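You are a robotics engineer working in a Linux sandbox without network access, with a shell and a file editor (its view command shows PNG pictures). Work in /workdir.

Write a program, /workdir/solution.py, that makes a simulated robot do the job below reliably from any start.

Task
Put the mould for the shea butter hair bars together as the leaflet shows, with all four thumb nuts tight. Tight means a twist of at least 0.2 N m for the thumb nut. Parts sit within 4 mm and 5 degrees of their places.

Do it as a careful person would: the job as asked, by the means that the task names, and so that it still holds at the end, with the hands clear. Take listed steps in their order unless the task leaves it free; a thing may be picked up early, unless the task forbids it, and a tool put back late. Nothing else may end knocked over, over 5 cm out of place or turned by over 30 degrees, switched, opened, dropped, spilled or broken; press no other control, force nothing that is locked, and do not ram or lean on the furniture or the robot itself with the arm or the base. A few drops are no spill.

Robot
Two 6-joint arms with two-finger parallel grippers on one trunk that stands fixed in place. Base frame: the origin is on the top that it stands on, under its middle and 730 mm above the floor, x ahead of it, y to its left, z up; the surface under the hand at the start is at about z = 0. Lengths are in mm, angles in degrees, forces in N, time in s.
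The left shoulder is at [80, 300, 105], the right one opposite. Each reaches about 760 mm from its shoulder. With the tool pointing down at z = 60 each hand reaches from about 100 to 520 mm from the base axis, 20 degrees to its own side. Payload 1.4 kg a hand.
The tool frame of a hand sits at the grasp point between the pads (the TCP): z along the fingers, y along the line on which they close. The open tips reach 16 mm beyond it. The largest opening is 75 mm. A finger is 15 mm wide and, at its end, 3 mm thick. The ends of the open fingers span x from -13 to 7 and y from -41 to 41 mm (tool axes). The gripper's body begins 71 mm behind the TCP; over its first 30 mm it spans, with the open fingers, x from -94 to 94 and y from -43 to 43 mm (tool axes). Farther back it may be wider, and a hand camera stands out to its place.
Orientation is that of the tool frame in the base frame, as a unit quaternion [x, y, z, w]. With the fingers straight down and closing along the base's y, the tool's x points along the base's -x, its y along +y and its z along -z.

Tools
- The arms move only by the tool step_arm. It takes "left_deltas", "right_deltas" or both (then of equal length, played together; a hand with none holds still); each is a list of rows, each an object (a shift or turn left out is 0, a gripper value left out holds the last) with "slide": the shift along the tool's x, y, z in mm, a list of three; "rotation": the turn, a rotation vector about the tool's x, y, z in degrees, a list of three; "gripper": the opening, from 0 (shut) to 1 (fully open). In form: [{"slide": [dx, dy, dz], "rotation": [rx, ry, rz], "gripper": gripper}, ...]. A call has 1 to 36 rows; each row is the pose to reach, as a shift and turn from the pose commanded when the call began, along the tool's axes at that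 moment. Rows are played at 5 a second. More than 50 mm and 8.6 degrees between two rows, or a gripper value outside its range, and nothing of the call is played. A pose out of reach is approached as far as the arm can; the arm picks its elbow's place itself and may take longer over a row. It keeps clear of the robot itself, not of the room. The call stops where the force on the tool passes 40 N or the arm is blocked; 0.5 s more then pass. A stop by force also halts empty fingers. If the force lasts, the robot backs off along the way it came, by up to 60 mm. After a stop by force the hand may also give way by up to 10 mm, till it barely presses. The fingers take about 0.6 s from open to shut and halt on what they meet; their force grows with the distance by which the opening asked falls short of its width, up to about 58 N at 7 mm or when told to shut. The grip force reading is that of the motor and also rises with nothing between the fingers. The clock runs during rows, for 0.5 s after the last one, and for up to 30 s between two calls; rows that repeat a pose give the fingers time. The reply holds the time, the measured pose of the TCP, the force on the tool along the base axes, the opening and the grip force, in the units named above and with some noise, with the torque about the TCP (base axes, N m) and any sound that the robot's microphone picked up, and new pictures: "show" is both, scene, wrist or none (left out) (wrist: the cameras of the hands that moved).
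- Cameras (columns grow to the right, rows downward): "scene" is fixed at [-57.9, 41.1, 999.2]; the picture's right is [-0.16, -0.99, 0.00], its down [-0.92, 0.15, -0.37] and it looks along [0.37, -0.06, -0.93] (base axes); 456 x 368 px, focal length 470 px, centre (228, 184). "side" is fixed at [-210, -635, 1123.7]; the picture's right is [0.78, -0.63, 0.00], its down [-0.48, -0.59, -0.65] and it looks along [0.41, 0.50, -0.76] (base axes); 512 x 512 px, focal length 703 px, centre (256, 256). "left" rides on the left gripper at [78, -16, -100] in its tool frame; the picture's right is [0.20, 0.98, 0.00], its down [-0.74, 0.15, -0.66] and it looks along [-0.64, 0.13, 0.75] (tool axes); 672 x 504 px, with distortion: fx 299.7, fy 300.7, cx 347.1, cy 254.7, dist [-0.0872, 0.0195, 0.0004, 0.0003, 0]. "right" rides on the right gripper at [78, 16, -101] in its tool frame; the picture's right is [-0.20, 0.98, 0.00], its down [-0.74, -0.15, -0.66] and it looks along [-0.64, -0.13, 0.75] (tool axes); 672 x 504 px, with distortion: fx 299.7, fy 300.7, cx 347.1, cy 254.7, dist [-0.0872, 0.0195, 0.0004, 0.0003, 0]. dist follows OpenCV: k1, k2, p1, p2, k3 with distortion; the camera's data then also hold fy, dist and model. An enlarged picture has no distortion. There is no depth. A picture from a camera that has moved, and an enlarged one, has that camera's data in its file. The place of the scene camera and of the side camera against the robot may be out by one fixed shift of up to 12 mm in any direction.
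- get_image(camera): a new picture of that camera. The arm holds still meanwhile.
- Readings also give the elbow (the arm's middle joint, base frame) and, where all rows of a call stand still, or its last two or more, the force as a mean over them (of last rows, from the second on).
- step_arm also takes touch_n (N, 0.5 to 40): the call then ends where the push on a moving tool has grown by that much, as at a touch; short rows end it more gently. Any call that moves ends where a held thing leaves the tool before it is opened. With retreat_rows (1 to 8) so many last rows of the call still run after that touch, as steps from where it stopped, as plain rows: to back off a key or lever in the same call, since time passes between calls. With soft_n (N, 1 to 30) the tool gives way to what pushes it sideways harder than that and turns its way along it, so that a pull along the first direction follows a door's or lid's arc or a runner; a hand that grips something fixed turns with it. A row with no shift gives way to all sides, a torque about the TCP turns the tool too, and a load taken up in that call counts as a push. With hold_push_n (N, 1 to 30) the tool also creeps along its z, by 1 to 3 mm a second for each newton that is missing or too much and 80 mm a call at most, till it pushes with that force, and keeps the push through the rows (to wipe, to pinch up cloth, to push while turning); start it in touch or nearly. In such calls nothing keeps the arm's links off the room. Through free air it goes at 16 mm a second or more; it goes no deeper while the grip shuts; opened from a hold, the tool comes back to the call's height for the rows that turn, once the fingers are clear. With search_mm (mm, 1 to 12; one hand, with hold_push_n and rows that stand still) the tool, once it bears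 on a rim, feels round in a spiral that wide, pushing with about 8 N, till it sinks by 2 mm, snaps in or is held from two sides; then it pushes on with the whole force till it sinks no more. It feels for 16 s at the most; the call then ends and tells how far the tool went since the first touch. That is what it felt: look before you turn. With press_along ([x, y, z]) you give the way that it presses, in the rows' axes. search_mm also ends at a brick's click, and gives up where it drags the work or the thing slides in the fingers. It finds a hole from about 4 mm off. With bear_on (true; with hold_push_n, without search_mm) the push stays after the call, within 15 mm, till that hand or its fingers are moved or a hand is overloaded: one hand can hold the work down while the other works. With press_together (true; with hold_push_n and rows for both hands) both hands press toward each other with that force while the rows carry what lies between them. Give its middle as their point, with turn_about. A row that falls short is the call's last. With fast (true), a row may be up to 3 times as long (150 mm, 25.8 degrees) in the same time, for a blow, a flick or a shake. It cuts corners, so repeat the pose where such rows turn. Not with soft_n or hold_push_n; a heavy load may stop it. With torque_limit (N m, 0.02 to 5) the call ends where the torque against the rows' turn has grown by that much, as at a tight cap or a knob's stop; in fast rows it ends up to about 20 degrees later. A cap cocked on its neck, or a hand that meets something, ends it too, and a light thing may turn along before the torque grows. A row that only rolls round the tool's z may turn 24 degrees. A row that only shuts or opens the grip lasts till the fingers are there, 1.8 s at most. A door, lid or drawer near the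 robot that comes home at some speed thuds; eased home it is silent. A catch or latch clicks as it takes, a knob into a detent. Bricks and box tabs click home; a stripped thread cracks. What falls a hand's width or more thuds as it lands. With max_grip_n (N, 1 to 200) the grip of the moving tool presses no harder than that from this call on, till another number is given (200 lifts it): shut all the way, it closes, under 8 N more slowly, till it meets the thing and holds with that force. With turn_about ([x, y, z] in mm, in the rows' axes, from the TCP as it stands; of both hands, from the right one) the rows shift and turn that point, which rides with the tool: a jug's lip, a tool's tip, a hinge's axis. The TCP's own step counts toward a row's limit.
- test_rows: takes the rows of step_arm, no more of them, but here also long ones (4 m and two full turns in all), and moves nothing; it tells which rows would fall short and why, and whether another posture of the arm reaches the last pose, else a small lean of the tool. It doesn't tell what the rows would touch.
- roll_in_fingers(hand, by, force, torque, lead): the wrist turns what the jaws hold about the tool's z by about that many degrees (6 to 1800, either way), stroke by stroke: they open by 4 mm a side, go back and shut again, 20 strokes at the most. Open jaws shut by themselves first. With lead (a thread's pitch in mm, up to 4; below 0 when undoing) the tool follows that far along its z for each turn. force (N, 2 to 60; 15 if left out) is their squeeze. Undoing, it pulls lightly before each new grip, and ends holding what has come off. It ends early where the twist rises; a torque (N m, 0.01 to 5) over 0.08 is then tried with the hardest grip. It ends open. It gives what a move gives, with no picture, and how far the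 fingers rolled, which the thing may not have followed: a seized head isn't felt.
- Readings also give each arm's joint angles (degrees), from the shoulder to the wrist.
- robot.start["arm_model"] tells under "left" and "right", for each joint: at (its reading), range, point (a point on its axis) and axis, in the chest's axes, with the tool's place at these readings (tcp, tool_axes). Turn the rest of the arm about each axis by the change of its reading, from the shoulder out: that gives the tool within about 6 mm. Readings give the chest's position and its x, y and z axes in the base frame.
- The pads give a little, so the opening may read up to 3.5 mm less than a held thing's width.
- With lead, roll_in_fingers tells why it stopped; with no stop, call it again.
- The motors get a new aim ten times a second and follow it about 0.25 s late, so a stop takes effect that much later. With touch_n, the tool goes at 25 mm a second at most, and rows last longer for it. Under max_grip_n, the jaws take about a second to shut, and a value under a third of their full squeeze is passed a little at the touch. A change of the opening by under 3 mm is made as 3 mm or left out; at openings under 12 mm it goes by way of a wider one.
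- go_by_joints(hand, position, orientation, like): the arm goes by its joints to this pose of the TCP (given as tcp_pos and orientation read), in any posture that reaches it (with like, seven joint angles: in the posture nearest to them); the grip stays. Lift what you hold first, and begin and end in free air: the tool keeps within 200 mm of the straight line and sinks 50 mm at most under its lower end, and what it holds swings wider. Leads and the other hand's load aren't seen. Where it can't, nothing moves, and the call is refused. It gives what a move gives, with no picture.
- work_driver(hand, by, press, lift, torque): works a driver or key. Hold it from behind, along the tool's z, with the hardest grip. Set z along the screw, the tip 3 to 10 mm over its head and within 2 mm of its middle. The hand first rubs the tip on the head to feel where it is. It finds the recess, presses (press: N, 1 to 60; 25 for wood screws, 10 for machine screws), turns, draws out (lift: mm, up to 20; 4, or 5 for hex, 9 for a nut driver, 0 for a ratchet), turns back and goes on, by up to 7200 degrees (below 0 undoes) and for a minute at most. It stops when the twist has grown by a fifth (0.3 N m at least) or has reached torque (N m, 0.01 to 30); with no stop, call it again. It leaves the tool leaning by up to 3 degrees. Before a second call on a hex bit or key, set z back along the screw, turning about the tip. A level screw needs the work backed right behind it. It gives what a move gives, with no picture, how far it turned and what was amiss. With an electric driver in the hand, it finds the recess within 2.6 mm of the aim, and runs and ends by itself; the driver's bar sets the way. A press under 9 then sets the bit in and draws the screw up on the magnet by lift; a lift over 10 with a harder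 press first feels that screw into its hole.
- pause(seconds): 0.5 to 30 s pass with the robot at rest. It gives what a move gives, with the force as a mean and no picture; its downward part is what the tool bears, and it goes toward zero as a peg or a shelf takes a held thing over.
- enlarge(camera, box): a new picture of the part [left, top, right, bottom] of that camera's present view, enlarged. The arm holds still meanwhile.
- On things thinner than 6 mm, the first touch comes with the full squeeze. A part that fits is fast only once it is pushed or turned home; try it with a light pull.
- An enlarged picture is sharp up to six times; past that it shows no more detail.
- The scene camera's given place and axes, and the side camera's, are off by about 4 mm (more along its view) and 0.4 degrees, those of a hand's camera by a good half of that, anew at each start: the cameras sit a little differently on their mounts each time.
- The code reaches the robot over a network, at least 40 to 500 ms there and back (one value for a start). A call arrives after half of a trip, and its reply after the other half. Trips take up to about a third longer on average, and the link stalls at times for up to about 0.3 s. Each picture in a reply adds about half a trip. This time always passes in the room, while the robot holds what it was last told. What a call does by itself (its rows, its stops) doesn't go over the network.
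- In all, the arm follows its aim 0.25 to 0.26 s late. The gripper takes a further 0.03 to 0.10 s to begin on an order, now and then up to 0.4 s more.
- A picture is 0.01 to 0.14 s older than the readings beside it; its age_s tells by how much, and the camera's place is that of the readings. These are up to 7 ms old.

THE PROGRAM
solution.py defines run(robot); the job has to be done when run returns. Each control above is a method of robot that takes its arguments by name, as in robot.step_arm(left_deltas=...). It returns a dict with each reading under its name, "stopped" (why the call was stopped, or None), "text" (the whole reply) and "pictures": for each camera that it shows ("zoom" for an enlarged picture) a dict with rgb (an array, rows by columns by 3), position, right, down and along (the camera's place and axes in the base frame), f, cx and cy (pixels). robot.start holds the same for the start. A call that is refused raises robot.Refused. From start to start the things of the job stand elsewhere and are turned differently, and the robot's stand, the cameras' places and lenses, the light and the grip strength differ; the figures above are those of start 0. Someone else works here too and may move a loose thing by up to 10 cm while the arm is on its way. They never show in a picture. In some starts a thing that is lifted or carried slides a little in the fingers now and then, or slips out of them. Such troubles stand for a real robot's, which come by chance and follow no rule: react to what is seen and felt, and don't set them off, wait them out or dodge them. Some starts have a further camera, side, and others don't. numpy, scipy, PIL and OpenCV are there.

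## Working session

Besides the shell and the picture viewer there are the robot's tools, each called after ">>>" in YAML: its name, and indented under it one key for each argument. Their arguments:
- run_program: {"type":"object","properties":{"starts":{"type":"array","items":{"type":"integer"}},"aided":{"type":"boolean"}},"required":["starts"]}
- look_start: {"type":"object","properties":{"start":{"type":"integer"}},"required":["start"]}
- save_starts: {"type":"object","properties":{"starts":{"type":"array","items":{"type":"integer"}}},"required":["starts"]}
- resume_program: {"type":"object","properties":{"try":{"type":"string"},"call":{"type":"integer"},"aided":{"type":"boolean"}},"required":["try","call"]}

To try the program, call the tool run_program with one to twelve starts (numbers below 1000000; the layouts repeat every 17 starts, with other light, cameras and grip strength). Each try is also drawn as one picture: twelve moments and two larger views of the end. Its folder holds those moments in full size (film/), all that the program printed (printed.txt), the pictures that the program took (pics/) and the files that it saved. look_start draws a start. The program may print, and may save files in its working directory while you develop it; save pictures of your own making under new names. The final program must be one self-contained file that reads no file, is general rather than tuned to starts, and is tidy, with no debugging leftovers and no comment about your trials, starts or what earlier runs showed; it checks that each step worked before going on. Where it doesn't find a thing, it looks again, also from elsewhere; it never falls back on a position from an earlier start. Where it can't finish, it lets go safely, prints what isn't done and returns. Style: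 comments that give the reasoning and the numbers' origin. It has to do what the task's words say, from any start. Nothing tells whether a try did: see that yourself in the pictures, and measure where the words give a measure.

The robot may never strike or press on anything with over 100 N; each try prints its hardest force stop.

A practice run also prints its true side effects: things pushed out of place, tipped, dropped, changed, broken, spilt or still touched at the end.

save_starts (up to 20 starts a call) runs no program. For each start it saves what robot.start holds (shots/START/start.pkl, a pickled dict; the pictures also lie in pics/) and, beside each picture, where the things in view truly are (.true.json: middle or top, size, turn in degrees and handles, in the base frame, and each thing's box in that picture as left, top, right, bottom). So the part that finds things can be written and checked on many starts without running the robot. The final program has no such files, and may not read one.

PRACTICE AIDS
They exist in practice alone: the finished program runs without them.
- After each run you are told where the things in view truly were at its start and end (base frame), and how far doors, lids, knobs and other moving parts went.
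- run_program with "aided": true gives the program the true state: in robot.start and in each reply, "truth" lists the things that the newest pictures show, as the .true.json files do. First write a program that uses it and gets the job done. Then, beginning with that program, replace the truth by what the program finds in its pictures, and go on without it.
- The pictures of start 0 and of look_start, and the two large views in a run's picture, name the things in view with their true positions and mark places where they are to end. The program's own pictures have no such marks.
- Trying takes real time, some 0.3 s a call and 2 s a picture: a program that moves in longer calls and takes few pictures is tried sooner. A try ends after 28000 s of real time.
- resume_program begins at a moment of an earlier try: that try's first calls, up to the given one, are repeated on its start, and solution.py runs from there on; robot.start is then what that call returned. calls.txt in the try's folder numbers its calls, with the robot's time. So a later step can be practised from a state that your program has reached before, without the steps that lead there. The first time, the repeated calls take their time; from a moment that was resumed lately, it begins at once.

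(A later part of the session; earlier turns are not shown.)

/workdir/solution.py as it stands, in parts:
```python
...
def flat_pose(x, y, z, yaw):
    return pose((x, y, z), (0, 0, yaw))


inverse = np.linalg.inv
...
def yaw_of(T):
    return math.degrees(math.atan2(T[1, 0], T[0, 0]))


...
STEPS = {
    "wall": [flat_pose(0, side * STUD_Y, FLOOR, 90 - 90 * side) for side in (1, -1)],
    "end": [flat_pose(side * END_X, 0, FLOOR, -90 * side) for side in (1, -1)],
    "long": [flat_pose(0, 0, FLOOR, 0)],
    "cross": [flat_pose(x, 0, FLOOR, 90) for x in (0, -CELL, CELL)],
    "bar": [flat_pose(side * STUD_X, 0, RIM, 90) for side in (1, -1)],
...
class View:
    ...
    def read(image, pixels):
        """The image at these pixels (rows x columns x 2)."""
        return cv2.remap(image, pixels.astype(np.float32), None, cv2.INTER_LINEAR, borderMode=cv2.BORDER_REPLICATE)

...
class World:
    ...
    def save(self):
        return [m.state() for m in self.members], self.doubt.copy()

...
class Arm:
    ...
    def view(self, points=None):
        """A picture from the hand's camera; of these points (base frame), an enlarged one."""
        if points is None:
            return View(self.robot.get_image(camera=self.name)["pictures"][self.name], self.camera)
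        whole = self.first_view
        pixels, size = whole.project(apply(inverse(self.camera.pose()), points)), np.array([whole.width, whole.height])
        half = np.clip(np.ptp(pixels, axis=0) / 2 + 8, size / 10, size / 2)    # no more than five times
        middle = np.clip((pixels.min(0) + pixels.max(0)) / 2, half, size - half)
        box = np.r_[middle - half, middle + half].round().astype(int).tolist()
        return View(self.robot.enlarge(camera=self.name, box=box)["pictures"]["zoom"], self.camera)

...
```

>>> run_program:
  starts: [399,400,401,402,403,404,405,406,407,408,409,410]

```text
start 399: the program ran to its end; ended at 1968 s after 1027 calls; force stops 0; side effects: none; picture: runs/027_start399/film.png
truly, at the start (base frame, mm): long mould wall middle [354.0, 129.0, 23.0], turned -95.0 degrees; mould end wall middle [303.0, -425.0, 28.0], turned -104.0 degrees; clamp bar middle [283.0, 83.0, 7.0], turned 84.0 degrees; long mould wall middle [403.0, 193.0, 23.0], turned 91.0 degrees; mould end wall middle [338.0, -433.0, 28.0], turned -104.0 degrees; clamp bar middle [134.0, 106.0, 7.0], turned -20.0 degrees; long divider middle [373.0, -442.0, 27.0], turned -104.0 degrees; cross divider middle [199.0, -399.0, 35.0], turned -104.0 degrees; cross divider middle [234.0, -408.0, 35.0], turned -104.0 degrees; cross divider middle [268.0, -416.0, 35.0], turned -104.0 degrees; thumb nut middle [189.0, 7.0, 8.0], turned 100.0 degrees; thumb nut middle [519.0, 208.0, 8.0], turned 4.0 degrees; thumb nut middle [343.0, 291.0, 8.0], turned 62.0 degrees; thumb nut middle [134.0, 31.0, 8.0], turned 120.0 degrees; medium hair roller middle [253.0, -631.0, 31.0], turned -180.0 degrees; slotted block middle [286.0, -420.0, 8.0], turned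 -14.0 degrees
truly, at the end (base frame, mm): long mould wall middle [357.0, -120.0, 36.0], turned -90.0 degrees; mould end wall middle [301.0, -204.0, 37.0], turned -180.0 degrees; clamp bar middle [301.0, -22.0, 66.0], turned -180.0 degrees; long mould wall middle [245.0, -120.0, 36.0], turned 90.0 degrees; mould end wall middle [299.0, -37.0, 37.0], turned 0.0 degrees; clamp bar middle [302.0, -216.0, 66.0], turned 0.0 degrees; long divider middle [300.0, -120.0, 36.0], turned 90.0 degrees; cross divider middle [299.0, -120.0, 44.0], turned 0.0 degrees; cross divider middle [300.0, -161.0, 44.0], turned 0.0 degrees; cross divider middle [300.0, -80.0, 44.0], turned 0.0 degrees; thumb nut middle [247.0, -217.0, 80.0], turned 128.0 degrees; thumb nut middle [356.0, -22.0, 80.0], turned -2.0 degrees; thumb nut middle [246.0, -23.0, 80.0], turned 86.0 degrees; thumb nut middle [357.0, -216.0, 80.0], turned 138.0 degrees; slotted block middle [286.0, -420.0, 8.0], turned -14.0 degrees; large hair roller middle [319.0, -631.0, 31.0], turned -180.0 degrees
the mould is together and its four nuts are tight

start 400: the program ran to its end; ended at 2100 s after 867 calls; force stops 0; side effects: none; picture: runs/027_start400/film.png
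truly, at the start (base frame, mm): long mould wall middle [195.0, 760.0, 23.0], turned 6.0 degrees; mould end wall middle [346.0, 5.0, 28.0], turned -86.0 degrees; clamp bar middle [384.0, 483.0, 7.0], turned 79.0 degrees; long mould wall middle [157.0, 422.0, 23.0], turned -103.0 degrees; mould end wall middle [382.0, 8.0, 28.0], turned -86.0 degrees; clamp bar middle [459.0, 496.0, 7.0], turned 96.0 degrees; long divider middle [418.0, 10.0, 27.0], turned -86.0 degrees; cross divider middle [238.0, -3.0, 35.0], turned -86.0 degrees; cross divider middle [274.0, 0.0, 35.0], turned -86.0 degrees; cross divider middle [310.0, 3.0, 35.0], turned -86.0 degrees; thumb nut middle [243.0, 615.0, 8.0], turned 111.0 degrees; thumb nut middle [80.0, 508.0, 8.0], turned 164.0 degrees; thumb nut middle [143.0, 581.0, 8.0], turned -179.0 degrees; thumb nut middle [368.0, 599.0, 8.0], turned 108.0 degrees; large hair roller middle [385.0, -299.0, 31.0], turned 180.0 degrees; small hair roller middle [385.0, -231.0, 31.0], turned -180.0 degrees
truly, at the end (base frame, mm): long mould wall middle [355.0, 281.0, 36.0], turned -90.0 degrees; mould end wall middle [298.0, 364.0, 37.0], turned 0.0 degrees; clamp bar middle [300.0, 378.0, 66.0], turned 0.0 degrees; long mould wall middle [245.0, 280.0, 36.0], turned 90.0 degrees; mould end wall middle [300.0, 196.0, 37.0], turned -180.0 degrees; clamp bar middle [300.0, 184.0, 66.0], turned 0.0 degrees; long divider middle [299.0, 280.0, 36.0], turned -90.0 degrees; cross divider middle [299.0, 280.0, 44.0], turned 0.0 degrees; cross divider middle [299.0, 240.0, 44.0], turned 0.0 degrees; cross divider middle [299.0, 321.0, 44.0], turned 0.0 degrees; thumb nut middle [245.0, 377.0, 80.0], turned 161.0 degrees; thumb nut middle [355.0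, 378.0, 80.0], turned 50.0 degrees; thumb nut middle [246.0, 183.0, 80.0], turned 173.0 degrees; thumb nut middle [356.0, 184.0, 80.0], turned 84.0 degrees; large hair roller middle [319.0, -231.0, 31.0], turned -180.0 degrees; small hair roller middle [385.0, -231.0, 31.0], turned -180.0 degrees
the left arm stopped: stopped in row 9 (left hand): the held thing left the tool; the commanded pose is now the measured one; trying again
the thumb nut has left the left hand
the left arm stopped: stopped in row 6 (left hand): the held thing left the tool; the commanded pose is now the measured one; trying again
the thumb nut has left the left hand
the mould is together and its four nuts are tight

start 401: the program ran to its end; ended at 1679 s after 785 calls; force stops 0; side effects: none; picture: runs/027_start401/film.png
truly, at the start (base frame, mm): long mould wall middle [303.0, 250.0, 23.0], turned 76.0 degrees; mould end wall middle [268.0, -256.0, 28.0], turned -83.0 degrees; clamp bar middle [159.0, 374.0, 7.0], turned 108.0 degrees; long mould wall middle [375.0, 224.0, 23.0], turned 90.0 degrees; mould end wall middle [303.0, -251.0, 28.0], turned -83.0 degrees; clamp bar middle [486.0, 302.0, 7.0], turned -49.0 degrees; long divider middle [339.0, -247.0, 27.0], turned -83.0 degrees; cross divider middle [161.0, -269.0, 35.0], turned -83.0 degrees; cross divider middle [196.0, -265.0, 35.0], turned -83.0 degrees; cross divider middle [232.0, -260.0, 35.0], turned -83.0 degrees; thumb nut middle [213.0, 194.0, 8.0], turned 62.0 degrees; thumb nut middle [264.0, 392.0, 8.0], turned 179.0 degrees; thumb nut middle [182.0, 107.0, 8.0], turned -23.0 degrees; thumb nut middle [392.0, 387.0, 8.0], turned -143.0 degrees; slotted block middle [250.0,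 -258.0, 8.0], turned 7.0 degrees; leaflet middle [553.0, -93.0, 133.0], turned -88.0 degrees
truly, at the end (base frame, mm): long mould wall middle [357.0, -19.0, 36.0], turned -90.0 degrees; mould end wall middle [299.0, 64.0, 37.0], turned 0.0 degrees; clamp bar middle [302.0, -116.0, 66.0], turned -180.0 degrees; long mould wall middle [246.0, -20.0, 36.0], turned 90.0 degrees; mould end wall middle [301.0, -103.0, 37.0], turned -180.0 degrees; clamp bar middle [301.0, 79.0, 66.0], turned 0.0 degrees; long divider middle [300.0, -20.0, 36.0], turned -90.0 degrees; cross divider middle [300.0, 22.0, 44.0], turned 0.0 degrees; cross divider middle [300.0, -60.0, 44.0], turned 0.0 degrees; cross divider middle [300.0, -19.0, 44.0], turned -180.0 degrees; thumb nut middle [245.0, 78.0, 80.0], turned 100.0 degrees; thumb nut middle [355.0, 79.0, 80.0], turned -157.0 degrees; thumb nut middle [247.0, -116.0, 80.0], turned 14.0 degrees; thumb nut middle [357.0, -115.0, 80.0], turned -124.0 degrees; large hair roller middle [319.0, -531.0, 31.0], turned -180.0 degrees; small hair roller middle [385.0, -531.0, 31.0], turned -180.0 degrees
the mould is together and its four nuts are tight

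start 402: the program ran to its end; ended at 1681 s after 844 calls; force stops 0; side effects: none; picture: runs/027_start402/film.png
truly, at the start (base frame, mm): long mould wall middle [364.0, 331.0, 23.0], turned -92.0 degrees; mould end wall middle [304.0, -274.0, 28.0], turned -103.0 degrees; clamp bar middle [241.0, 294.0, 7.0], turned -101.0 degrees; long mould wall middle [472.0, 340.0, 23.0], turned -107.0 degrees; mould end wall middle [339.0, -282.0, 28.0], turned -103.0 degrees; clamp bar middle [103.0, 86.0, 7.0], turned 121.0 degrees; long divider middle [374.0, -290.0, 27.0], turned -103.0 degrees; cross divider middle [199.0, -250.0, 35.0], turned -103.0 degrees; cross divider middle [234.0, -258.0, 35.0], turned -103.0 degrees; cross divider middle [269.0, -266.0, 35.0], turned -103.0 degrees; thumb nut middle [305.0, 351.0, 8.0], turned 25.0 degrees; thumb nut middle [206.0, 432.0, 8.0], turned 177.0 degrees; thumb nut middle [312.0, 428.0, 8.0], turned 158.0 degrees; thumb nut middle [130.0, 240.0, 8.0], turned 151.0 degrees; slotted block middle [287.0, -270.0, 8.0], turned -13.0 degrees; small hair roller middle [385.0, -481.0, 31.0], turned -180.0 degrees
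truly, at the end (base frame, mm): long mould wall middle [357.0, 29.0, 36.0], turned -91.0 degrees; mould end wall middle [299.0, -54.0, 37.0], turned 179.0 degrees; clamp bar middle [303.0, 128.0, 66.0], turned 179.0 degrees; long mould wall middle [247.0, 31.0, 36.0], turned 89.0 degrees; mould end wall middle [301.0, 115.0, 37.0], turned -1.0 degrees; clamp bar middle [302.0, -67.0, 66.0], turned 180.0 degrees; long divider middle [300.0, 30.0, 36.0], turned -91.0 degrees; cross divider middle [301.0, 71.0, 44.0], turned -2.0 degrees; cross divider middle [301.0, 30.0, 44.0], turned 179.0 degrees; cross divider middle [300.0, -11.0, 44.0], turned 179.0 degrees; thumb nut middle [359.0, 127.0, 80.0], turned 56.0 degrees; thumb nut middle [246.0, -66.0, 80.0], turned 139.0 degrees; thumb nut middle [249.0, 128.0, 80.0], turned 179.0 degrees; thumb nut middle [356.0, -67.0, 80.0], turned -40.0 degrees; slotted block middle [287.0, -270.0, 8.0], turned -13.0 degrees; small hair roller middle [385.0, -481.0, 31.0], turned -180.0 degrees
the thumb nut is not where it was; trying again
the left arm stopped: it fell short; trying again
the mould is together and its four nuts are tight

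start 403: the program ran to its end; ended at 1610 s after 791 calls; force stops 0; side effects: none; picture: runs/027_start403/film.png
truly, at the start (base frame, mm): long mould wall middle [343.0, 471.0, 23.0], turned -100.0 degrees; mould end wall middle [205.0, -104.0, 28.0], turned -108.0 degrees; clamp bar middle [162.0, 391.0, 7.0], turned 20.0 degrees; long mould wall middle [401.0, 445.0, 23.0], turned 90.0 degrees; mould end wall middle [239.0, -115.0, 28.0], turned -108.0 degrees; clamp bar middle [275.0, 448.0, 7.0], turned -96.0 degrees; long divider middle [274.0, -126.0, 27.0], turned -108.0 degrees; cross divider middle [103.0, -70.0, 35.0], turned -108.0 degrees; cross divider middle [137.0, -81.0, 35.0], turned -108.0 degrees; cross divider middle [171.0, -92.0, 35.0], turned -108.0 degrees; thumb nut middle [190.0, 138.0, 8.0], turned -67.0 degrees; thumb nut middle [170.0, 516.0, 8.0], turned -153.0 degrees; thumb nut middle [561.0, 425.0, 8.0], turned 175.0 degrees; thumb nut middle [90.0, 175.0, 8.0], turned 73.0 degrees; small hair roller middle [385.0, -331.0, 31.0], turned -180.0 degrees; large hair roller middle [319.0, -331.0, 31.0], turned -180.0 degrees
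truly, at the end (base frame, mm): long mould wall middle [244.0, 181.0, 36.0], turned 90.0 degrees; mould end wall middle [298.0, 265.0, 37.0], turned 0.0 degrees; clamp bar middle [298.0, 278.0, 66.0], turned 0.0 degrees; long mould wall middle [355.0, 181.0, 36.0], turned -90.0 degrees; mould end wall middle [298.0, 96.0, 37.0], turned -180.0 degrees; clamp bar middle [300.0, 83.0, 66.0], turned -180.0 degrees; long divider middle [297.0, 180.0, 36.0], turned -90.0 degrees; cross divider middle [298.0, 181.0, 44.0], turned 0.0 degrees; cross divider middle [298.0, 140.0, 44.0], turned 0.0 degrees; cross divider middle [297.0, 221.0, 44.0], turned 0.0 degrees; thumb nut middle [244.0, 277.0, 80.0], turned 171.0 degrees; thumb nut middle [354.0, 278.0, 80.0], turned -137.0 degrees; thumb nut middle [355.0, 84.0, 80.0], turned 99.0 degrees; thumb nut middle [245.0, 83.0, 80.0], turned 141.0 degrees; large hair roller middle [319.0, -331.0, 31.0], turned -180.0 degrees; small hair roller middle [385.0, -331.0, 31.0], turned -180.0 degrees
the mould is together and its four nuts are tight

start 404: the program ran to its end; ended at 1482 s after 769 calls; force stops 0; side effects: none; picture: runs/027_start404/film.png
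truly, at the start (base frame, mm): long mould wall middle [324.0, 543.0, 23.0], turned -90.0 degrees; mould end wall middle [229.0, 37.0, 28.0], turned -82.0 degrees; clamp bar middle [113.0, 459.0, 7.0], turned 159.0 degrees; long mould wall middle [405.0, 548.0, 23.0], turned -95.0 degrees; mould end wall middle [264.0, 42.0, 28.0], turned -82.0 degrees; clamp bar middle [248.0, 486.0, 7.0], turned -65.0 degrees; long divider middle [300.0, 47.0, 27.0], turned -82.0 degrees; cross divider middle [122.0, 22.0, 35.0], turned -82.0 degrees; cross divider middle [157.0, 27.0, 35.0], turned -82.0 degrees; cross divider middle [193.0, 32.0, 35.0], turned -82.0 degrees; thumb nut middle [233.0, 603.0, 8.0], turned -58.0 degrees; thumb nut middle [307.0, 711.0, 8.0], turned 128.0 degrees; thumb nut middle [194.0, 383.0, 8.0], turned 146.0 degrees; thumb nut middle [136.0, 594.0, 8.0], turned -76.0 degrees; large hair roller middle [385.0, -299.0, 31.0], turned 180.0 degrees; small hair roller middle [385.0, -231.0, 31.0], turned -180.0 degrees
truly, at the end (base frame, mm): long mould wall middle [353.0, 280.0, 36.0], turned -90.0 degrees; mould end wall middle [297.0, 365.0, 37.0], turned 0.0 degrees; clamp bar middle [298.0, 184.0, 66.0], turned 0.0 degrees; long mould wall middle [243.0, 281.0, 36.0], turned 90.0 degrees; mould end wall middle [298.0, 197.0, 37.0], turned 180.0 degrees; clamp bar middle [299.0, 377.0, 66.0], turned 180.0 degrees; long divider middle [297.0, 281.0, 36.0], turned -90.0 degrees; cross divider middle [298.0, 281.0, 44.0], turned 0.0 degrees; cross divider middle [298.0, 240.0, 44.0], turned 0.0 degrees; cross divider middle [298.0, 321.0, 44.0], turned -1.0 degrees; thumb nut middle [244.0, 183.0, 80.0], turned -59.0 degrees; thumb nut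 middle [354.0, 377.0, 80.0], turned -98.0 degrees; thumb nut middle [354.0, 183.0, 80.0], turned 81.0 degrees; thumb nut middle [244.0, 377.0, 80.0], turned -55.0 degrees; leaflet middle [535.0, -390.0, 133.0], turned -90.0 degrees; mould base middle [299.0, 280.0, 40.0], turned -90.0 degrees
the mould is together and its four nuts are tight

start 405: the program ran to its end; ended at 1621 s after 861 calls; force stops 0; side effects: none; picture: runs/027_start405/film.png
truly, at the start (base frame, mm): long mould wall middle [334.0, 337.0, 23.0], turned -88.0 degrees; mould end wall middle [342.0, -231.0, 28.0], turned -115.0 degrees; clamp bar middle [208.0, 278.0, 7.0], turned 60.0 degrees; long mould wall middle [394.0, 327.0, 23.0], turned 92.0 degrees; mould end wall middle [374.0, -246.0, 28.0], turned -115.0 degrees; clamp bar middle [214.0, 395.0, 7.0], turned -174.0 degrees; long divider middle [407.0, -261.0, 27.0], turned -115.0 degrees; cross divider middle [244.0, -185.0, 35.0], turned -115.0 degrees; cross divider middle [277.0, -200.0, 35.0], turned -115.0 degrees; cross divider middle [309.0, -215.0, 35.0], turned -115.0 degrees; thumb nut middle [413.0, 517.0, 8.0], turned 178.0 degrees; thumb nut middle [455.0, 200.0, 8.0], turned -2.0 degrees; thumb nut middle [142.0, 78.0, 8.0], turned 176.0 degrees; thumb nut middle [-18.0, 172.0, 8.0], turned 94.0 degrees; slotted block middle [326.0, -223.0, 8.0], turned -25.0 degrees; small hair roller middle [385.0, -431.0, 31.0], turned -180.0 degrees
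truly, at the end (base frame, mm): long mould wall middle [246.0, 79.0, 36.0], turned 90.0 degrees; mould end wall middle [300.0, 165.0, 37.0], turned 1.0 degrees; clamp bar middle [302.0, -17.0, 66.0], turned -179.0 degrees; long mould wall middle [356.0, 81.0, 36.0], turned -90.0 degrees; mould end wall middle [300.0, -4.0, 37.0], turned -179.0 degrees; clamp bar middle [301.0, 178.0, 66.0], turned -179.0 degrees; long divider middle [300.0, 80.0, 36.0], turned -90.0 degrees; cross divider middle [299.0, 121.0, 44.0], turned 1.0 degrees; cross divider middle [300.0, 40.0, 44.0], turned -179.0 degrees; cross divider middle [300.0, 81.0, 44.0], turned -179.0 degrees; thumb nut middle [246.0, 177.0, 80.0], turned -173.0 degrees; thumb nut middle [247.0, -17.0, 80.0], turned 93.0 degrees; thumb nut middle [357.0, -16.0, 80.0], turned -141.0 degrees; thumb nut middle [356.0, 178.0, 80.0], turned 79.0 degrees; slotted block middle [326.0, -223.0, 8.0], turned -25.0 degrees; small hair roller middle [385.0, -431.0, 31.0], turned -180.0 degrees
the mould is together and its four nuts are tight

start 406: the program ran to its end; ended at 1707 s after 837 calls; force stops 0; side effects: none; picture: runs/027_start406/film.png
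truly, at the start (base frame, mm): long mould wall middle [413.0, -6.0, 23.0], turned 84.0 degrees; mould end wall middle [319.0, -249.0, 28.0], turned -92.0 degrees; clamp bar middle [311.0, 337.0, 7.0], turned -83.0 degrees; long mould wall middle [406.0, 356.0, 23.0], turned 90.0 degrees; mould end wall middle [355.0, -250.0, 28.0], turned -92.0 degrees; clamp bar middle [286.0, 205.0, 7.0], turned -156.0 degrees; long divider middle [391.0, -251.0, 27.0], turned -92.0 degrees; cross divider middle [211.0, -245.0, 35.0], turned -92.0 degrees; cross divider middle [247.0, -247.0, 35.0], turned -92.0 degrees; cross divider middle [283.0, -248.0, 35.0], turned -92.0 degrees; thumb nut middle [107.0, 51.0, 8.0], turned 3.0 degrees; thumb nut middle [252.0, 308.0, 8.0], turned -132.0 degrees; thumb nut middle [138.0, 212.0, 8.0], turned 123.0 degrees; thumb nut middle [519.0, 274.0, 8.0], turned -174.0 degrees; slotted block middle [301.0, -248.0, 8.0], turned -2.0 degrees; small hair roller middle [385.0, -481.0, 31.0], turned -180.0 degrees
truly, at the end (base frame, mm): long mould wall middle [246.0, 29.0, 36.0], turned 90.0 degrees; mould end wall middle [301.0, -55.0, 37.0], turned -180.0 degrees; clamp bar middle [303.0, -66.0, 66.0], turned -179.0 degrees; long mould wall middle [357.0, 30.0, 36.0], turned -90.0 degrees; mould end wall middle [302.0, 113.0, 37.0], turned 0.0 degrees; clamp bar middle [301.0, 127.0, 66.0], turned 180.0 degrees; long divider middle [302.0, 30.0, 36.0], turned -90.0 degrees; cross divider middle [302.0, 29.0, 44.0], turned 180.0 degrees; cross divider middle [302.0, -11.0, 44.0], turned 180.0 degrees; cross divider middle [301.0, 71.0, 44.0], turned 180.0 degrees; thumb nut middle [357.0, -67.0, 80.0], turned 55.0 degrees; thumb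 nut middle [356.0, 127.0, 80.0], turned -122.0 degrees; thumb nut middle [246.0, 127.0, 80.0], turned -177.0 degrees; thumb nut middle [247.0, -67.0, 80.0], turned 174.0 degrees; slotted block middle [301.0, -248.0, 8.0], turned -2.0 degrees; large hair roller middle [319.0, -481.0, 31.0], turned -180.0 degrees
the mould is together and its four nuts are tight

start 407: the program ran to its end; ended at 1831 s after 908 calls; force stops 0; side effects: none; picture: runs/027_start407/film.png
truly, at the start (base frame, mm): long mould wall middle [450.0, 368.0, 23.0], turned -77.0 degrees; mould end wall middle [269.0, 10.0, 28.0], turned -55.0 degrees; clamp bar middle [163.0, 246.0, 7.0], turned -113.0 degrees; long mould wall middle [374.0, 590.0, 23.0], turned -26.0 degrees; mould end wall middle [299.0, 30.0, 28.0], turned -55.0 degrees; clamp bar middle [36.0, 588.0, 7.0], turned -109.0 degrees; long divider middle [328.0, 51.0, 27.0], turned -55.0 degrees; cross divider middle [180.0, -52.0, 35.0], turned -55.0 degrees; cross divider middle [210.0, -31.0, 35.0], turned -55.0 degrees; cross divider middle [239.0, -11.0, 35.0], turned -55.0 degrees; thumb nut middle [315.0, 446.0, 8.0], turned 153.0 degrees; thumb nut middle [132.0, 400.0, 8.0], turned -141.0 degrees; thumb nut middle [237.0, 589.0, 8.0], turned -10.0 degrees; thumb nut middle [340.0, 684.0, 8.0], turned -118.0 degrees; large hair roller middle [385.0, -299.0, 31.0], turned 180.0 degrees; small hair roller middle [385.0, -231.0, 31.0], turned -180.0 degrees
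truly, at the end (base frame, mm): long mould wall middle [245.0, 280.0, 36.0], turned 90.0 degrees; mould end wall middle [298.0, 365.0, 37.0], turned 1.0 degrees; clamp bar middle [300.0, 377.0, 66.0], turned 0.0 degrees; long mould wall middle [355.0, 282.0, 36.0], turned -90.0 degrees; mould end wall middle [299.0, 196.0, 37.0], turned -179.0 degrees; clamp bar middle [300.0, 184.0, 66.0], turned -180.0 degrees; long divider middle [298.0, 281.0, 36.0], turned -90.0 degrees; cross divider middle [299.0, 322.0, 44.0], turned 1.0 degrees; cross divider middle [298.0, 240.0, 44.0], turned 0.0 degrees; cross divider middle [299.0, 282.0, 44.0], turned 1.0 degrees; thumb nut middle [356.0, 184.0, 80.0], turned -164.0 degrees; thumb nut middle [246.0, 183.0, 80.0], turned -92.0 degrees; thumb nut middle [355.0, 378.0, 80.0], turned 26.0 degrees; thumb nut middle [245.0, 377.0, 80.0], turned -175.0 degrees; large hair roller middle [319.0, -231.0, 31.0], turned -180.0 degrees; small hair roller middle [385.0, -231.0, 31.0], turned -180.0 degrees
the mould is together and its four nuts are tight

start 408: the program ran to its end; ended at 1582 s after 817 calls; force stops 0; side effects: none; picture: runs/027_start408/film.png
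truly, at the start (base frame, mm): long mould wall middle [338.0, 268.0, 23.0], turned 92.0 degrees; mould end wall middle [361.0, -300.0, 28.0], turned -114.0 degrees; clamp bar middle [133.0, -36.0, 7.0], turned 103.0 degrees; long mould wall middle [398.0, 288.0, 23.0], turned 88.0 degrees; mould end wall middle [394.0, -314.0, 28.0], turned -114.0 degrees; clamp bar middle [192.0, 126.0, 7.0], turned -89.0 degrees; long divider middle [427.0, -329.0, 27.0], turned -114.0 degrees; cross divider middle [262.0, -256.0, 35.0], turned -114.0 degrees; cross divider middle [295.0, -271.0, 35.0], turned -114.0 degrees; cross divider middle [328.0, -285.0, 35.0], turned -114.0 degrees; thumb nut middle [92.0, 75.0, 8.0], turned -82.0 degrees; thumb nut middle [225.0, 357.0, 8.0], turned 3.0 degrees; thumb nut middle [450.0, 322.0, 8.0], turned -56.0 degrees; thumb nut middle [244.0, 305.0, 8.0], turned 145.0 degrees; slotted block middle [345.0, -293.0, 8.0], turned -24.0 degrees; small hair roller middle [385.0, -531.0, 31.0], turned -180.0 degrees
truly, at the end (base frame, mm): long mould wall middle [246.0, -20.0, 36.0], turned 90.0 degrees; mould end wall middle [300.0, -103.0, 37.0], turned -179.0 degrees; clamp bar middle [302.0, -116.0, 66.0], turned 1.0 degrees; long mould wall middle [356.0, -19.0, 36.0], turned -90.0 degrees; mould end wall middle [300.0, 65.0, 37.0], turned 1.0 degrees; clamp bar middle [301.0, 78.0, 66.0], turned 0.0 degrees; long divider middle [300.0, -19.0, 36.0], turned -90.0 degrees; cross divider middle [300.0, -19.0, 44.0], turned -179.0 degrees; cross divider middle [300.0, -60.0, 44.0], turned -180.0 degrees; cross divider middle [301.0, 22.0, 44.0], turned -179.0 degrees; thumb nut middle [247.0, -116.0, 80.0], turned 14.0 degrees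; thumb nut middle [356.0, 78.0, 80.0], turned 4.0 degrees; thumb nut middle [357.0, -116.0, 80.0], turned -93.0 degrees; thumb nut middle [246.0, 78.0, 80.0], turned 160.0 degrees; slotted block middle [345.0, -293.0, 8.0], turned -24.0 degrees; large hair roller middle [319.0, -531.0, 31.0], turned -180.0 degrees
the mould is together and its four nuts are tight

start 409: the program ran to its end; ended at 1826 s after 802 calls; force stops 0; side effects: none; picture: runs/027_start409/film.png
truly, at the start (base frame, mm): long mould wall middle [503.0, 545.0, 23.0], turned 175.0 degrees; mould end wall middle [251.0, -97.0, 28.0], turned -99.0 degrees; clamp bar middle [132.0, 143.0, 7.0], turned 160.0 degrees; long mould wall middle [436.0, 286.0, 23.0], turned 97.0 degrees; mould end wall middle [287.0, -103.0, 28.0], turned -99.0 degrees; clamp bar middle [242.0, 380.0, 7.0], turned 37.0 degrees; long divider middle [322.0, -109.0, 27.0], turned -99.0 degrees; cross divider middle [144.0, -80.0, 35.0], turned -99.0 degrees; cross divider middle [180.0, -86.0, 35.0], turned -99.0 degrees; cross divider middle [216.0, -92.0, 35.0], turned -99.0 degrees; thumb nut middle [437.0, 481.0, 8.0], turned 97.0 degrees; thumb nut middle [141.0, 529.0, 8.0], turned -178.0 degrees; thumb nut middle [280.0, 618.0, 8.0], turned -147.0 degrees; thumb nut middle [176.0, 237.0, 8.0], turned 81.0 degrees; small hair roller middle [385.0, -331.0, 31.0], turned -180.0 degrees; large hair roller middle [319.0, -331.0, 31.0], turned -180.0 degrees
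truly, at the end (base frame, mm): long mould wall middle [244.0, 179.0, 36.0], turned 92.0 degrees; mould end wall middle [296.0, 264.0, 37.0], turned 1.0 degrees; clamp bar middle [296.0, 278.0, 66.0], turned 1.0 degrees; long mould wall middle [354.0, 182.0, 36.0], turned -88.0 degrees; mould end wall middle [301.0, 96.0, 37.0], turned -178.0 degrees; clamp bar middle [301.0, 84.0, 66.0], turned 1.0 degrees; long divider middle [298.0, 180.0, 36.0], turned -89.0 degrees; cross divider middle [298.0, 180.0, 44.0], turned 1.0 degrees; cross divider middle [297.0, 220.0, 44.0], turned 2.0 degrees; cross divider middle [299.0, 139.0, 44.0], turned 2.0 degrees; thumb nut middle [357.0, 85.0, 80.0], turned 114.0 degrees; thumb nut middle [242.0, 276.0, 80.0], turned -173.0 degrees; thumb nut middle [352.0, 279.0, 80.0], turned -133.0 degrees; thumb nut middle [247.0, 82.0, 80.0], turned -168.0 degrees; large hair roller middle [319.0, -331.0, 31.0], turned -180.0 degrees; medium hair roller middle [253.0, -331.0, 31.0], turned -180.0 degrees
the clamp bar is not where it was; trying again
the mould is together and its four nuts are tight

start 410: the program ran to its end; ended at 1742 s after 927 calls; force stops 0; side effects: none; picture: runs/027_start410/film.png
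truly, at the start (base frame, mm): long mould wall middle [446.0, 715.0, 23.0], turned 81.0 degrees; mould end wall middle [257.0, 99.0, 28.0], turned -92.0 degrees; clamp bar middle [192.0, 757.0, 7.0], turned 161.0 degrees; long mould wall middle [185.0, 592.0, 23.0], turned -1.0 degrees; mould end wall middle [293.0, 98.0, 28.0], turned -92.0 degrees; clamp bar middle [141.0, 522.0, 7.0], turned 165.0 degrees; long divider middle [329.0, 97.0, 27.0], turned -92.0 degrees; cross divider middle [149.0, 102.0, 35.0], turned -92.0 degrees; cross divider middle [185.0, 101.0, 35.0], turned -92.0 degrees; cross divider middle [221.0, 100.0, 35.0], turned -92.0 degrees; thumb nut middle [185.0, 391.0, 8.0], turned -126.0 degrees; thumb nut middle [16.0, 736.0, 8.0], turned -3.0 degrees; thumb nut middle [374.0, 693.0, 8.0], turned 116.0 degrees; thumb nut middle [296.0, 812.0, 8.0], turned -65.0 degrees; medium hair roller middle [385.0, -267.0, 31.0], turned -180.0 degrees; small hair roller middle [385.0, -335.0, 31.0], turned -180.0 degrees
truly, at the end (base frame, mm): long mould wall middle [244.0, 381.0, 37.0], turned 89.0 degrees; mould end wall middle [300.0, 465.0, 37.0], turned -1.0 degrees; clamp bar middle [298.0, 283.0, 66.0], turned 179.0 degrees; long mould wall middle [356.0, 379.0, 36.0], turned -91.0 degrees; mould end wall middle [296.0, 296.0, 37.0], turned 179.0 degrees; clamp bar middle [300.0, 477.0, 66.0], turned 179.0 degrees; long divider middle [298.0, 380.0, 36.0], turned 88.0 degrees; cross divider middle [297.0, 340.0, 44.0], turned -1.0 degrees; cross divider middle [298.0, 381.0, 44.0], turned -1.0 degrees; cross divider middle [300.0, 421.0, 44.0], turned -1.0 degrees; thumb nut middle [356.0, 476.0, 80.0], turned -115.0 degrees; thumb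 nut middle [246.0, 478.0, 80.0], turned 25.0 degrees; thumb nut middle [353.0, 282.0, 80.0], turned -107.0 degrees; thumb nut middle [243.0, 284.0, 80.0], turned -86.0 degrees; large hair roller middle [385.0, -199.0, 31.0], turned 180.0 degrees; medium hair roller middle [319.0, -199.0, 31.0], turned -180.0 degrees
the fingers did not get down beside the clamp bar; trying again
the mould is together and its four nuts are tight
```

```bash
cd /workdir; cat > ends2.py <<'E'
import numpy as np, itertools
exec(open('solution.py').read())
# x y yaw of: wall wall end end bar bar long cross cross cross nut nut nut nut (true end states of the run)
D={399:"357 -120 -90,245 -120 90,301 -204 -180,299 -37 0,301 -22 -180,302 -216 0,300 -120 90,299 -120 0,300 -161 0,300 -80 0,247 -217 0,356 -22 0,246 -23 0,357 -216 0",
400:"355 281 -90,245 280 90,298 364 0,300 196 -180,300 378 0,300 184 0,299 280 -90,299 280 0,299 240 0,299 321 0,245 377 0,355 378 0,246 183 0,356 184 0",
401:"357 -19 -90,246 -20 90,299 64 0,301 -103 -180,302 -116 -180,301 79 0,300 -20 -90,300 22 0,300 -60 0,300 -19 -180,245 78 0,355 79 0,247 -116 0,357 -115 0",
402:"357 29 -91,247 31 89,299 -54 179,301 115 -1,303 128 179,302 -67 180,300 30 -91,301 71 -2,301 30 179,300 -11 179,359 127 0,246 -66 0,249 128 0,356 -67 0",
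403:"244 181 90,355 181 -90,298 265 0,298 96 -180,298 278 0,300 83 -180,297 180 -90,298 181 0,298 140 0,297 221 0,244 277 0,354 278 0,355 84 0,245 83 0",
404:"353 280 -90,243 281 90,297 365 0,298 197 180,298 184 0,299 377 180,297 281 -90,298 281 0,298 240 0,298 321 -1,244 183 0,354 377 0,354 183 0,244 377 0",
405:"246 79 90,356 81 -90,300 165 1,300 -4 -179,302 -17 -179,301 178 -179,300 80 -90,299 121 1,300 40 -179,300 81 -179,246 177 0,247 -17 0,357 -16 0,356 178 0",
406:"246 29 90,357 30 -90,301 -55 -180,302 113 0,303 -66 -179,301 127 180,302 30 -90,302 29 180,302 -11 180,301 71 180,357 -67 0,356 127 0,246 127 0,247 -67 0",
407:"245 280 90,355 282 -90,298 365 1,299 196 -179,300 377 0,300 184 -180,298 281 -90,299 322 1,298 240 0,299 282 1,356 184 0,246 183 0,355 378 0,245 377 0",
408:"246 -20 90,356 -19 -90,300 -103 -179,300 65 1,302 -116 1,301 78 0,300 -19 -90,300 -19 -179,300 -60 -180,301 22 -179,247 -116 0,356 78 0,357 -116 0,246 78 0",
409:"244 179 92,354 182 -88,296 264 1,301 96 -178,296 278 1,301 84 1,298 180 -89,298 180 1,297 220 2,299 139 2,357 85 0,242 276 0,352 279 0,247 82 0",
410:"244 381 89,356 379 -91,300 465 -1,296 296 179,298 283 179,300 477 179,298 380 88,297 340 -1,298 381 -1,300 421 -1,356 476 0,246 478 0,353 282 0,243 284 0"}
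K="wall wall end end bar bar long cross cross cross nut nut nut nut".split()
for s,t in D.items():
    A=np.array([[float(x) for x in r.split()] for r in t.split(',')]); N=A[10:,:2]; c=N.mean(0)
    u=np.sign(N[:,1]-c[1])@(N-c); B=flat_pose(*c,0,math.degrees(math.atan2(u[1],u[0]))); worst=[0,0]
    for k,(x,y,yaw) in zip(K,A):
        L=inverse(B)@flat_pose(x,y,0,yaw); P=min(STEPS[k],key=lambda P:np.linalg.norm(P[:2,3]-L[:2,3]))
        worst=np.maximum(worst,[np.linalg.norm(P[:2,3]-L[:2,3]),0 if k=='nut' else abs((yaw_of(L)-yaw_of(P)+90)%180-90)])
    print(s,worst.round(1),end=' | ')
E
python3 ends2.py; echo; python3 - <<'E'
from PIL import Image
M=Image.new('RGB',(4*430,3*400))
for i,s in enumerate(range(399,411)):
    im=Image.open(f'/workdir/runs/027_start{s}/film.png'); W,H=im.size
    import glob
    f=sorted(glob.glob(f'/workdir/runs/027_start{s}/pics/*_zoom.png'),key=lambda p:int(p.split('/')[-1].split('_')[0]))[-1]
    z=Image.open(f); z.thumbnail((430,400)); M.paste(z,(430*(i%4),400*(i//4)))
M.save('/workdir/v/a.png')
E
for s in 400 410; do echo $s; grep -B3 -A1 go_by_joints runs/027_start$s/calls.txt | sed 's/step_arm/S/g; s/get_image/I/g; s/enlarge/E/g; s/ s / /g' | tr '\n' '|' | cut -c1-900; echo; done
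```

```text
399 [2.7 0.3] | 400 [2.2 0.3] | 401 [2.1 0.6] | 402 [2.8 1.1] | 403 [2.5 0.3] | 404 [2.2 1. ] | 405 [2.3 0.7] | 406 [1.8 0.7] | 407 [2.7 0.7] | 408 [2.  0.7] | 409 [2.  0.5] | 410 [2.2 1.1] | 
400
1 1.2 go_by_joints|2 8.5 S|3 9.7 go_by_joints|4 17.9 S|--|368 793.7 I|369 796.0 S|370 799.0 S|371 800.2 go_by_joints|372 800.6 I|--|389 845.2 S|390 848.4 S|391 851.2 S|392 852.4 go_by_joints|393 852.9 I|--|592 1375.5 S|593 1378.8 S|594 1380.6 S|595 1381.8 go_by_joints|596 1387.3 S|--|699 1655.5 S|700 1659.8 S|701 1661.5 S|702 1662.8 go_by_joints|703 1666.6 S|--|844 2055.1 S|845 2059.4 S|846 2061.2 S|847 2062.4 go_by_joints|848 2065.9 S|

410
1 1.1 go_by_joints|2 8.9 S|3 9.7 go_by_joints|4 17.5 S|--|485 874.4 S|486 877.4 S|487 878.8 S|488 879.6 go_by_joints|489 882.6 S|--|717 1350.1 S|718 1353.3 S|719 1354.7 S|720 1355.5 go_by_joints|721 1358.5 S|--|839 1608.8 S|840 1611.5 S|841 1612.9 S|842 1613.8 go_by_joints|843 1616.6 S|--|871 1652.0 S|872 1654.8 S|873 1656.2 S|874 1657.0 go_by_joints|875 1659.9 S|--|910 1714.0 S|911 1716.5 S|912 1717.9 S|913 1718.7 go_by_joints|914 1721.8 S|
```

View /workdir/v/a.png

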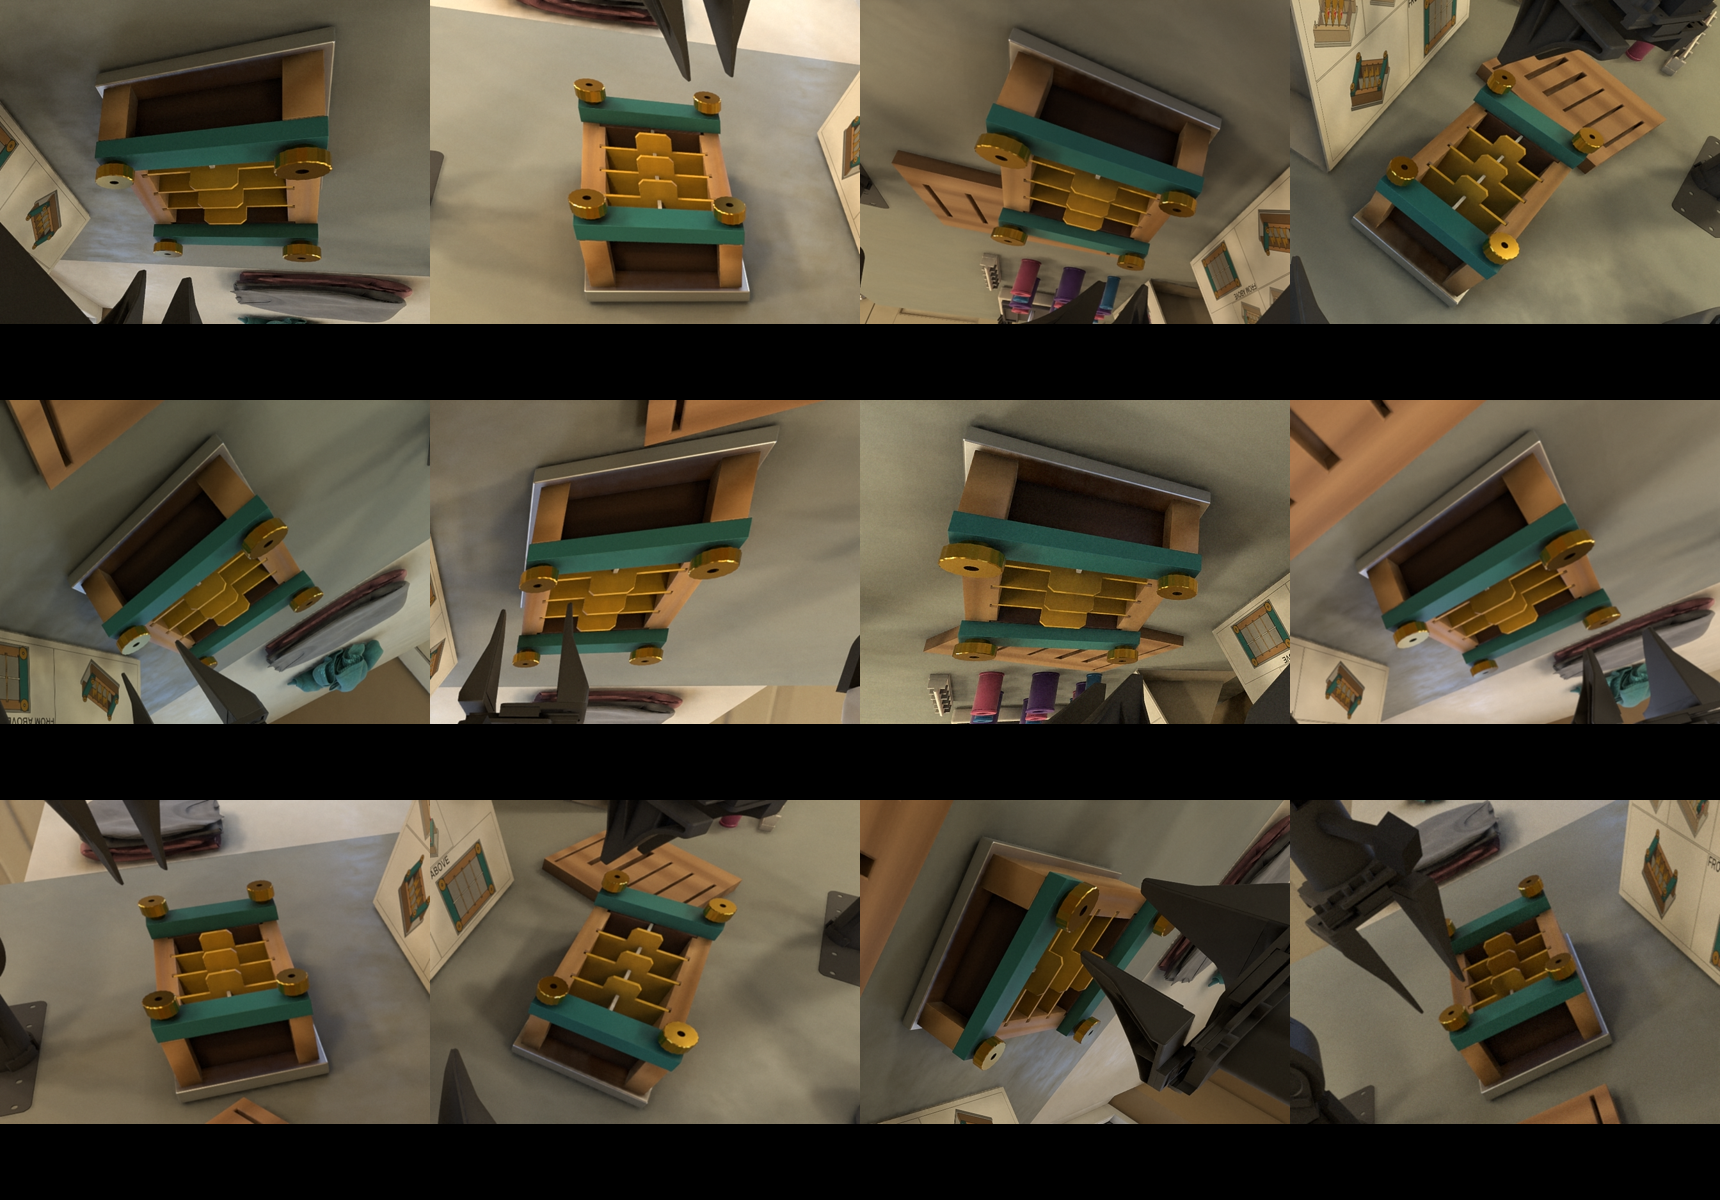

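View /workdir/runs/027_start400/film.png

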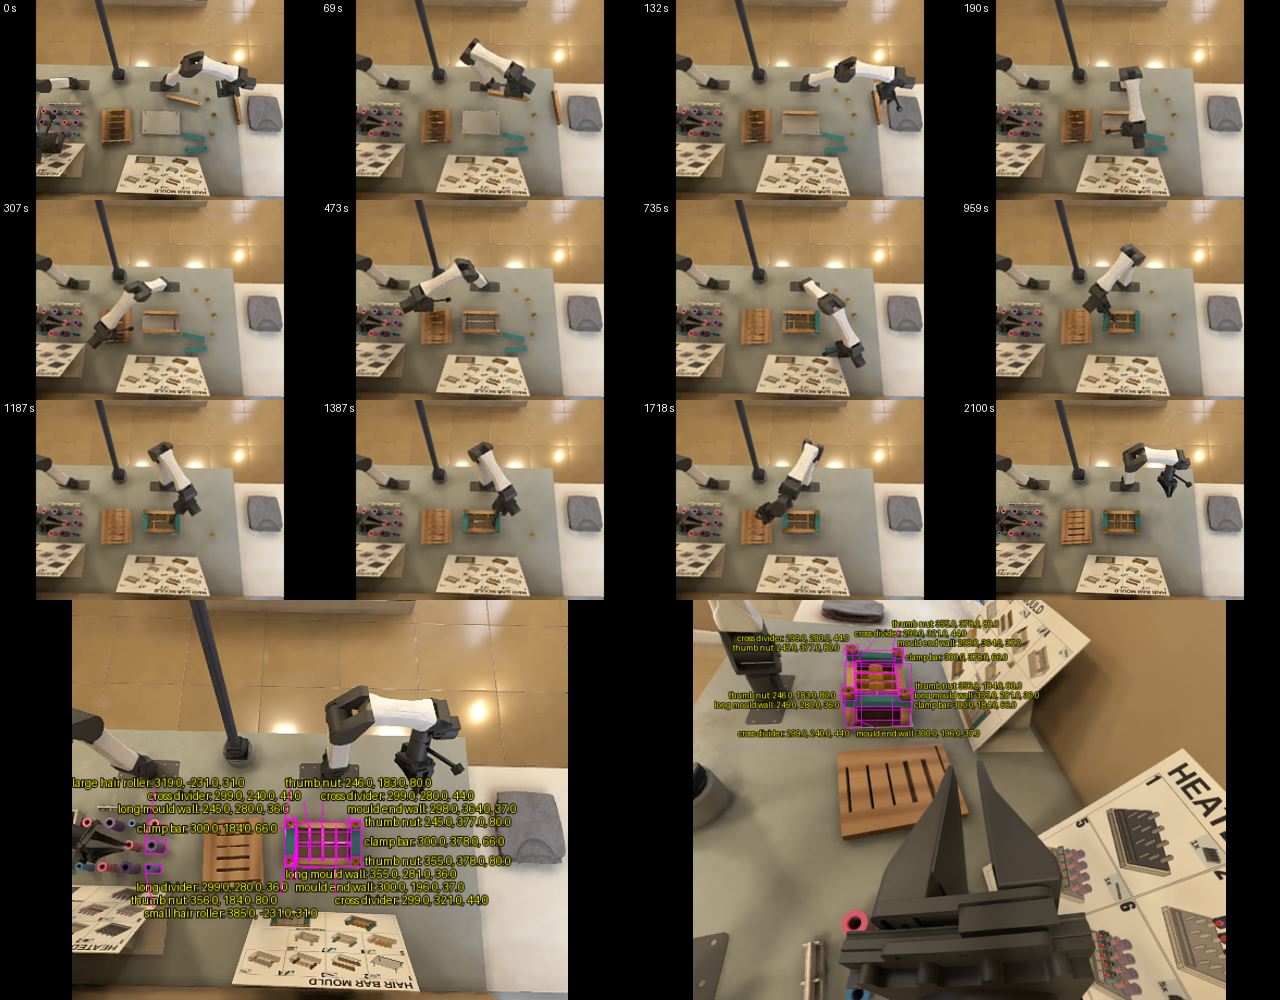

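```bash
cd /workdir; cmp solution.py runs/027_start399/solution.py && echo "identical to the tested file"; grep -nE "DBG|TRACE|pickle|open\(|imwrite|truth|traceback" solution.py | head; echo "-- comments that might speak of trials:"; grep -niE "(#|\"\"\").*\b(trial|earlier run|runs? [0-9]|start [0-9]|layout|debug|practice|todo)\b" solution.py | head; head -24 solution.py; tail -12 solution.py
```

```text
identical to the tested file
-- comments that might speak of trials:
"""Puts the mould for the shea butter hair bars together in the leaflet's order: two long walls onto the base's studs,
two end walls, the long divider, three cross dividers, two clamp bars, and four thumb nuts, turned tight.

The parts go in with about 1.4 mm of play, while the arms are some millimetres and degrees off their readings. So
nothing is done by the readings alone. Every part has a model of its edges and its colour; each picture is matched
against those models, and one Kalman filter keeps the poses of all things, the cameras and the errors of the arms.
One hand carries a part while the other's camera watches the mould, and each step is checked in a picture before
the next begins. A part that has been moved or has fallen is looked for and taken up again.
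"""
import contextlib
import itertools
import math
import numpy as np
import cv2
from scipy.linalg import block_diag
from scipy.spatial import ConvexHull
from scipy.spatial.distance import cdist
from scipy.spatial.transform import Rotation

# ----------------------------------------------------------------------------------------------
# Poses are 4 x 4 matrices; lengths are in mm and angles in degrees unless a name says radians.
# ----------------------------------------------------------------------------------------------
UP = np.array([0.0, 0.0, 1.0])

        print("not done: " + ", ".join(left) if left else "the mould is together and its four nuts are tight")


def run(robot):
    job = Job(robot)
    try:
        job.park()
        job.assemble()
    except (Trouble, Hopeless) as reason:
        print(reason)
    finally:
        job.finish()
```

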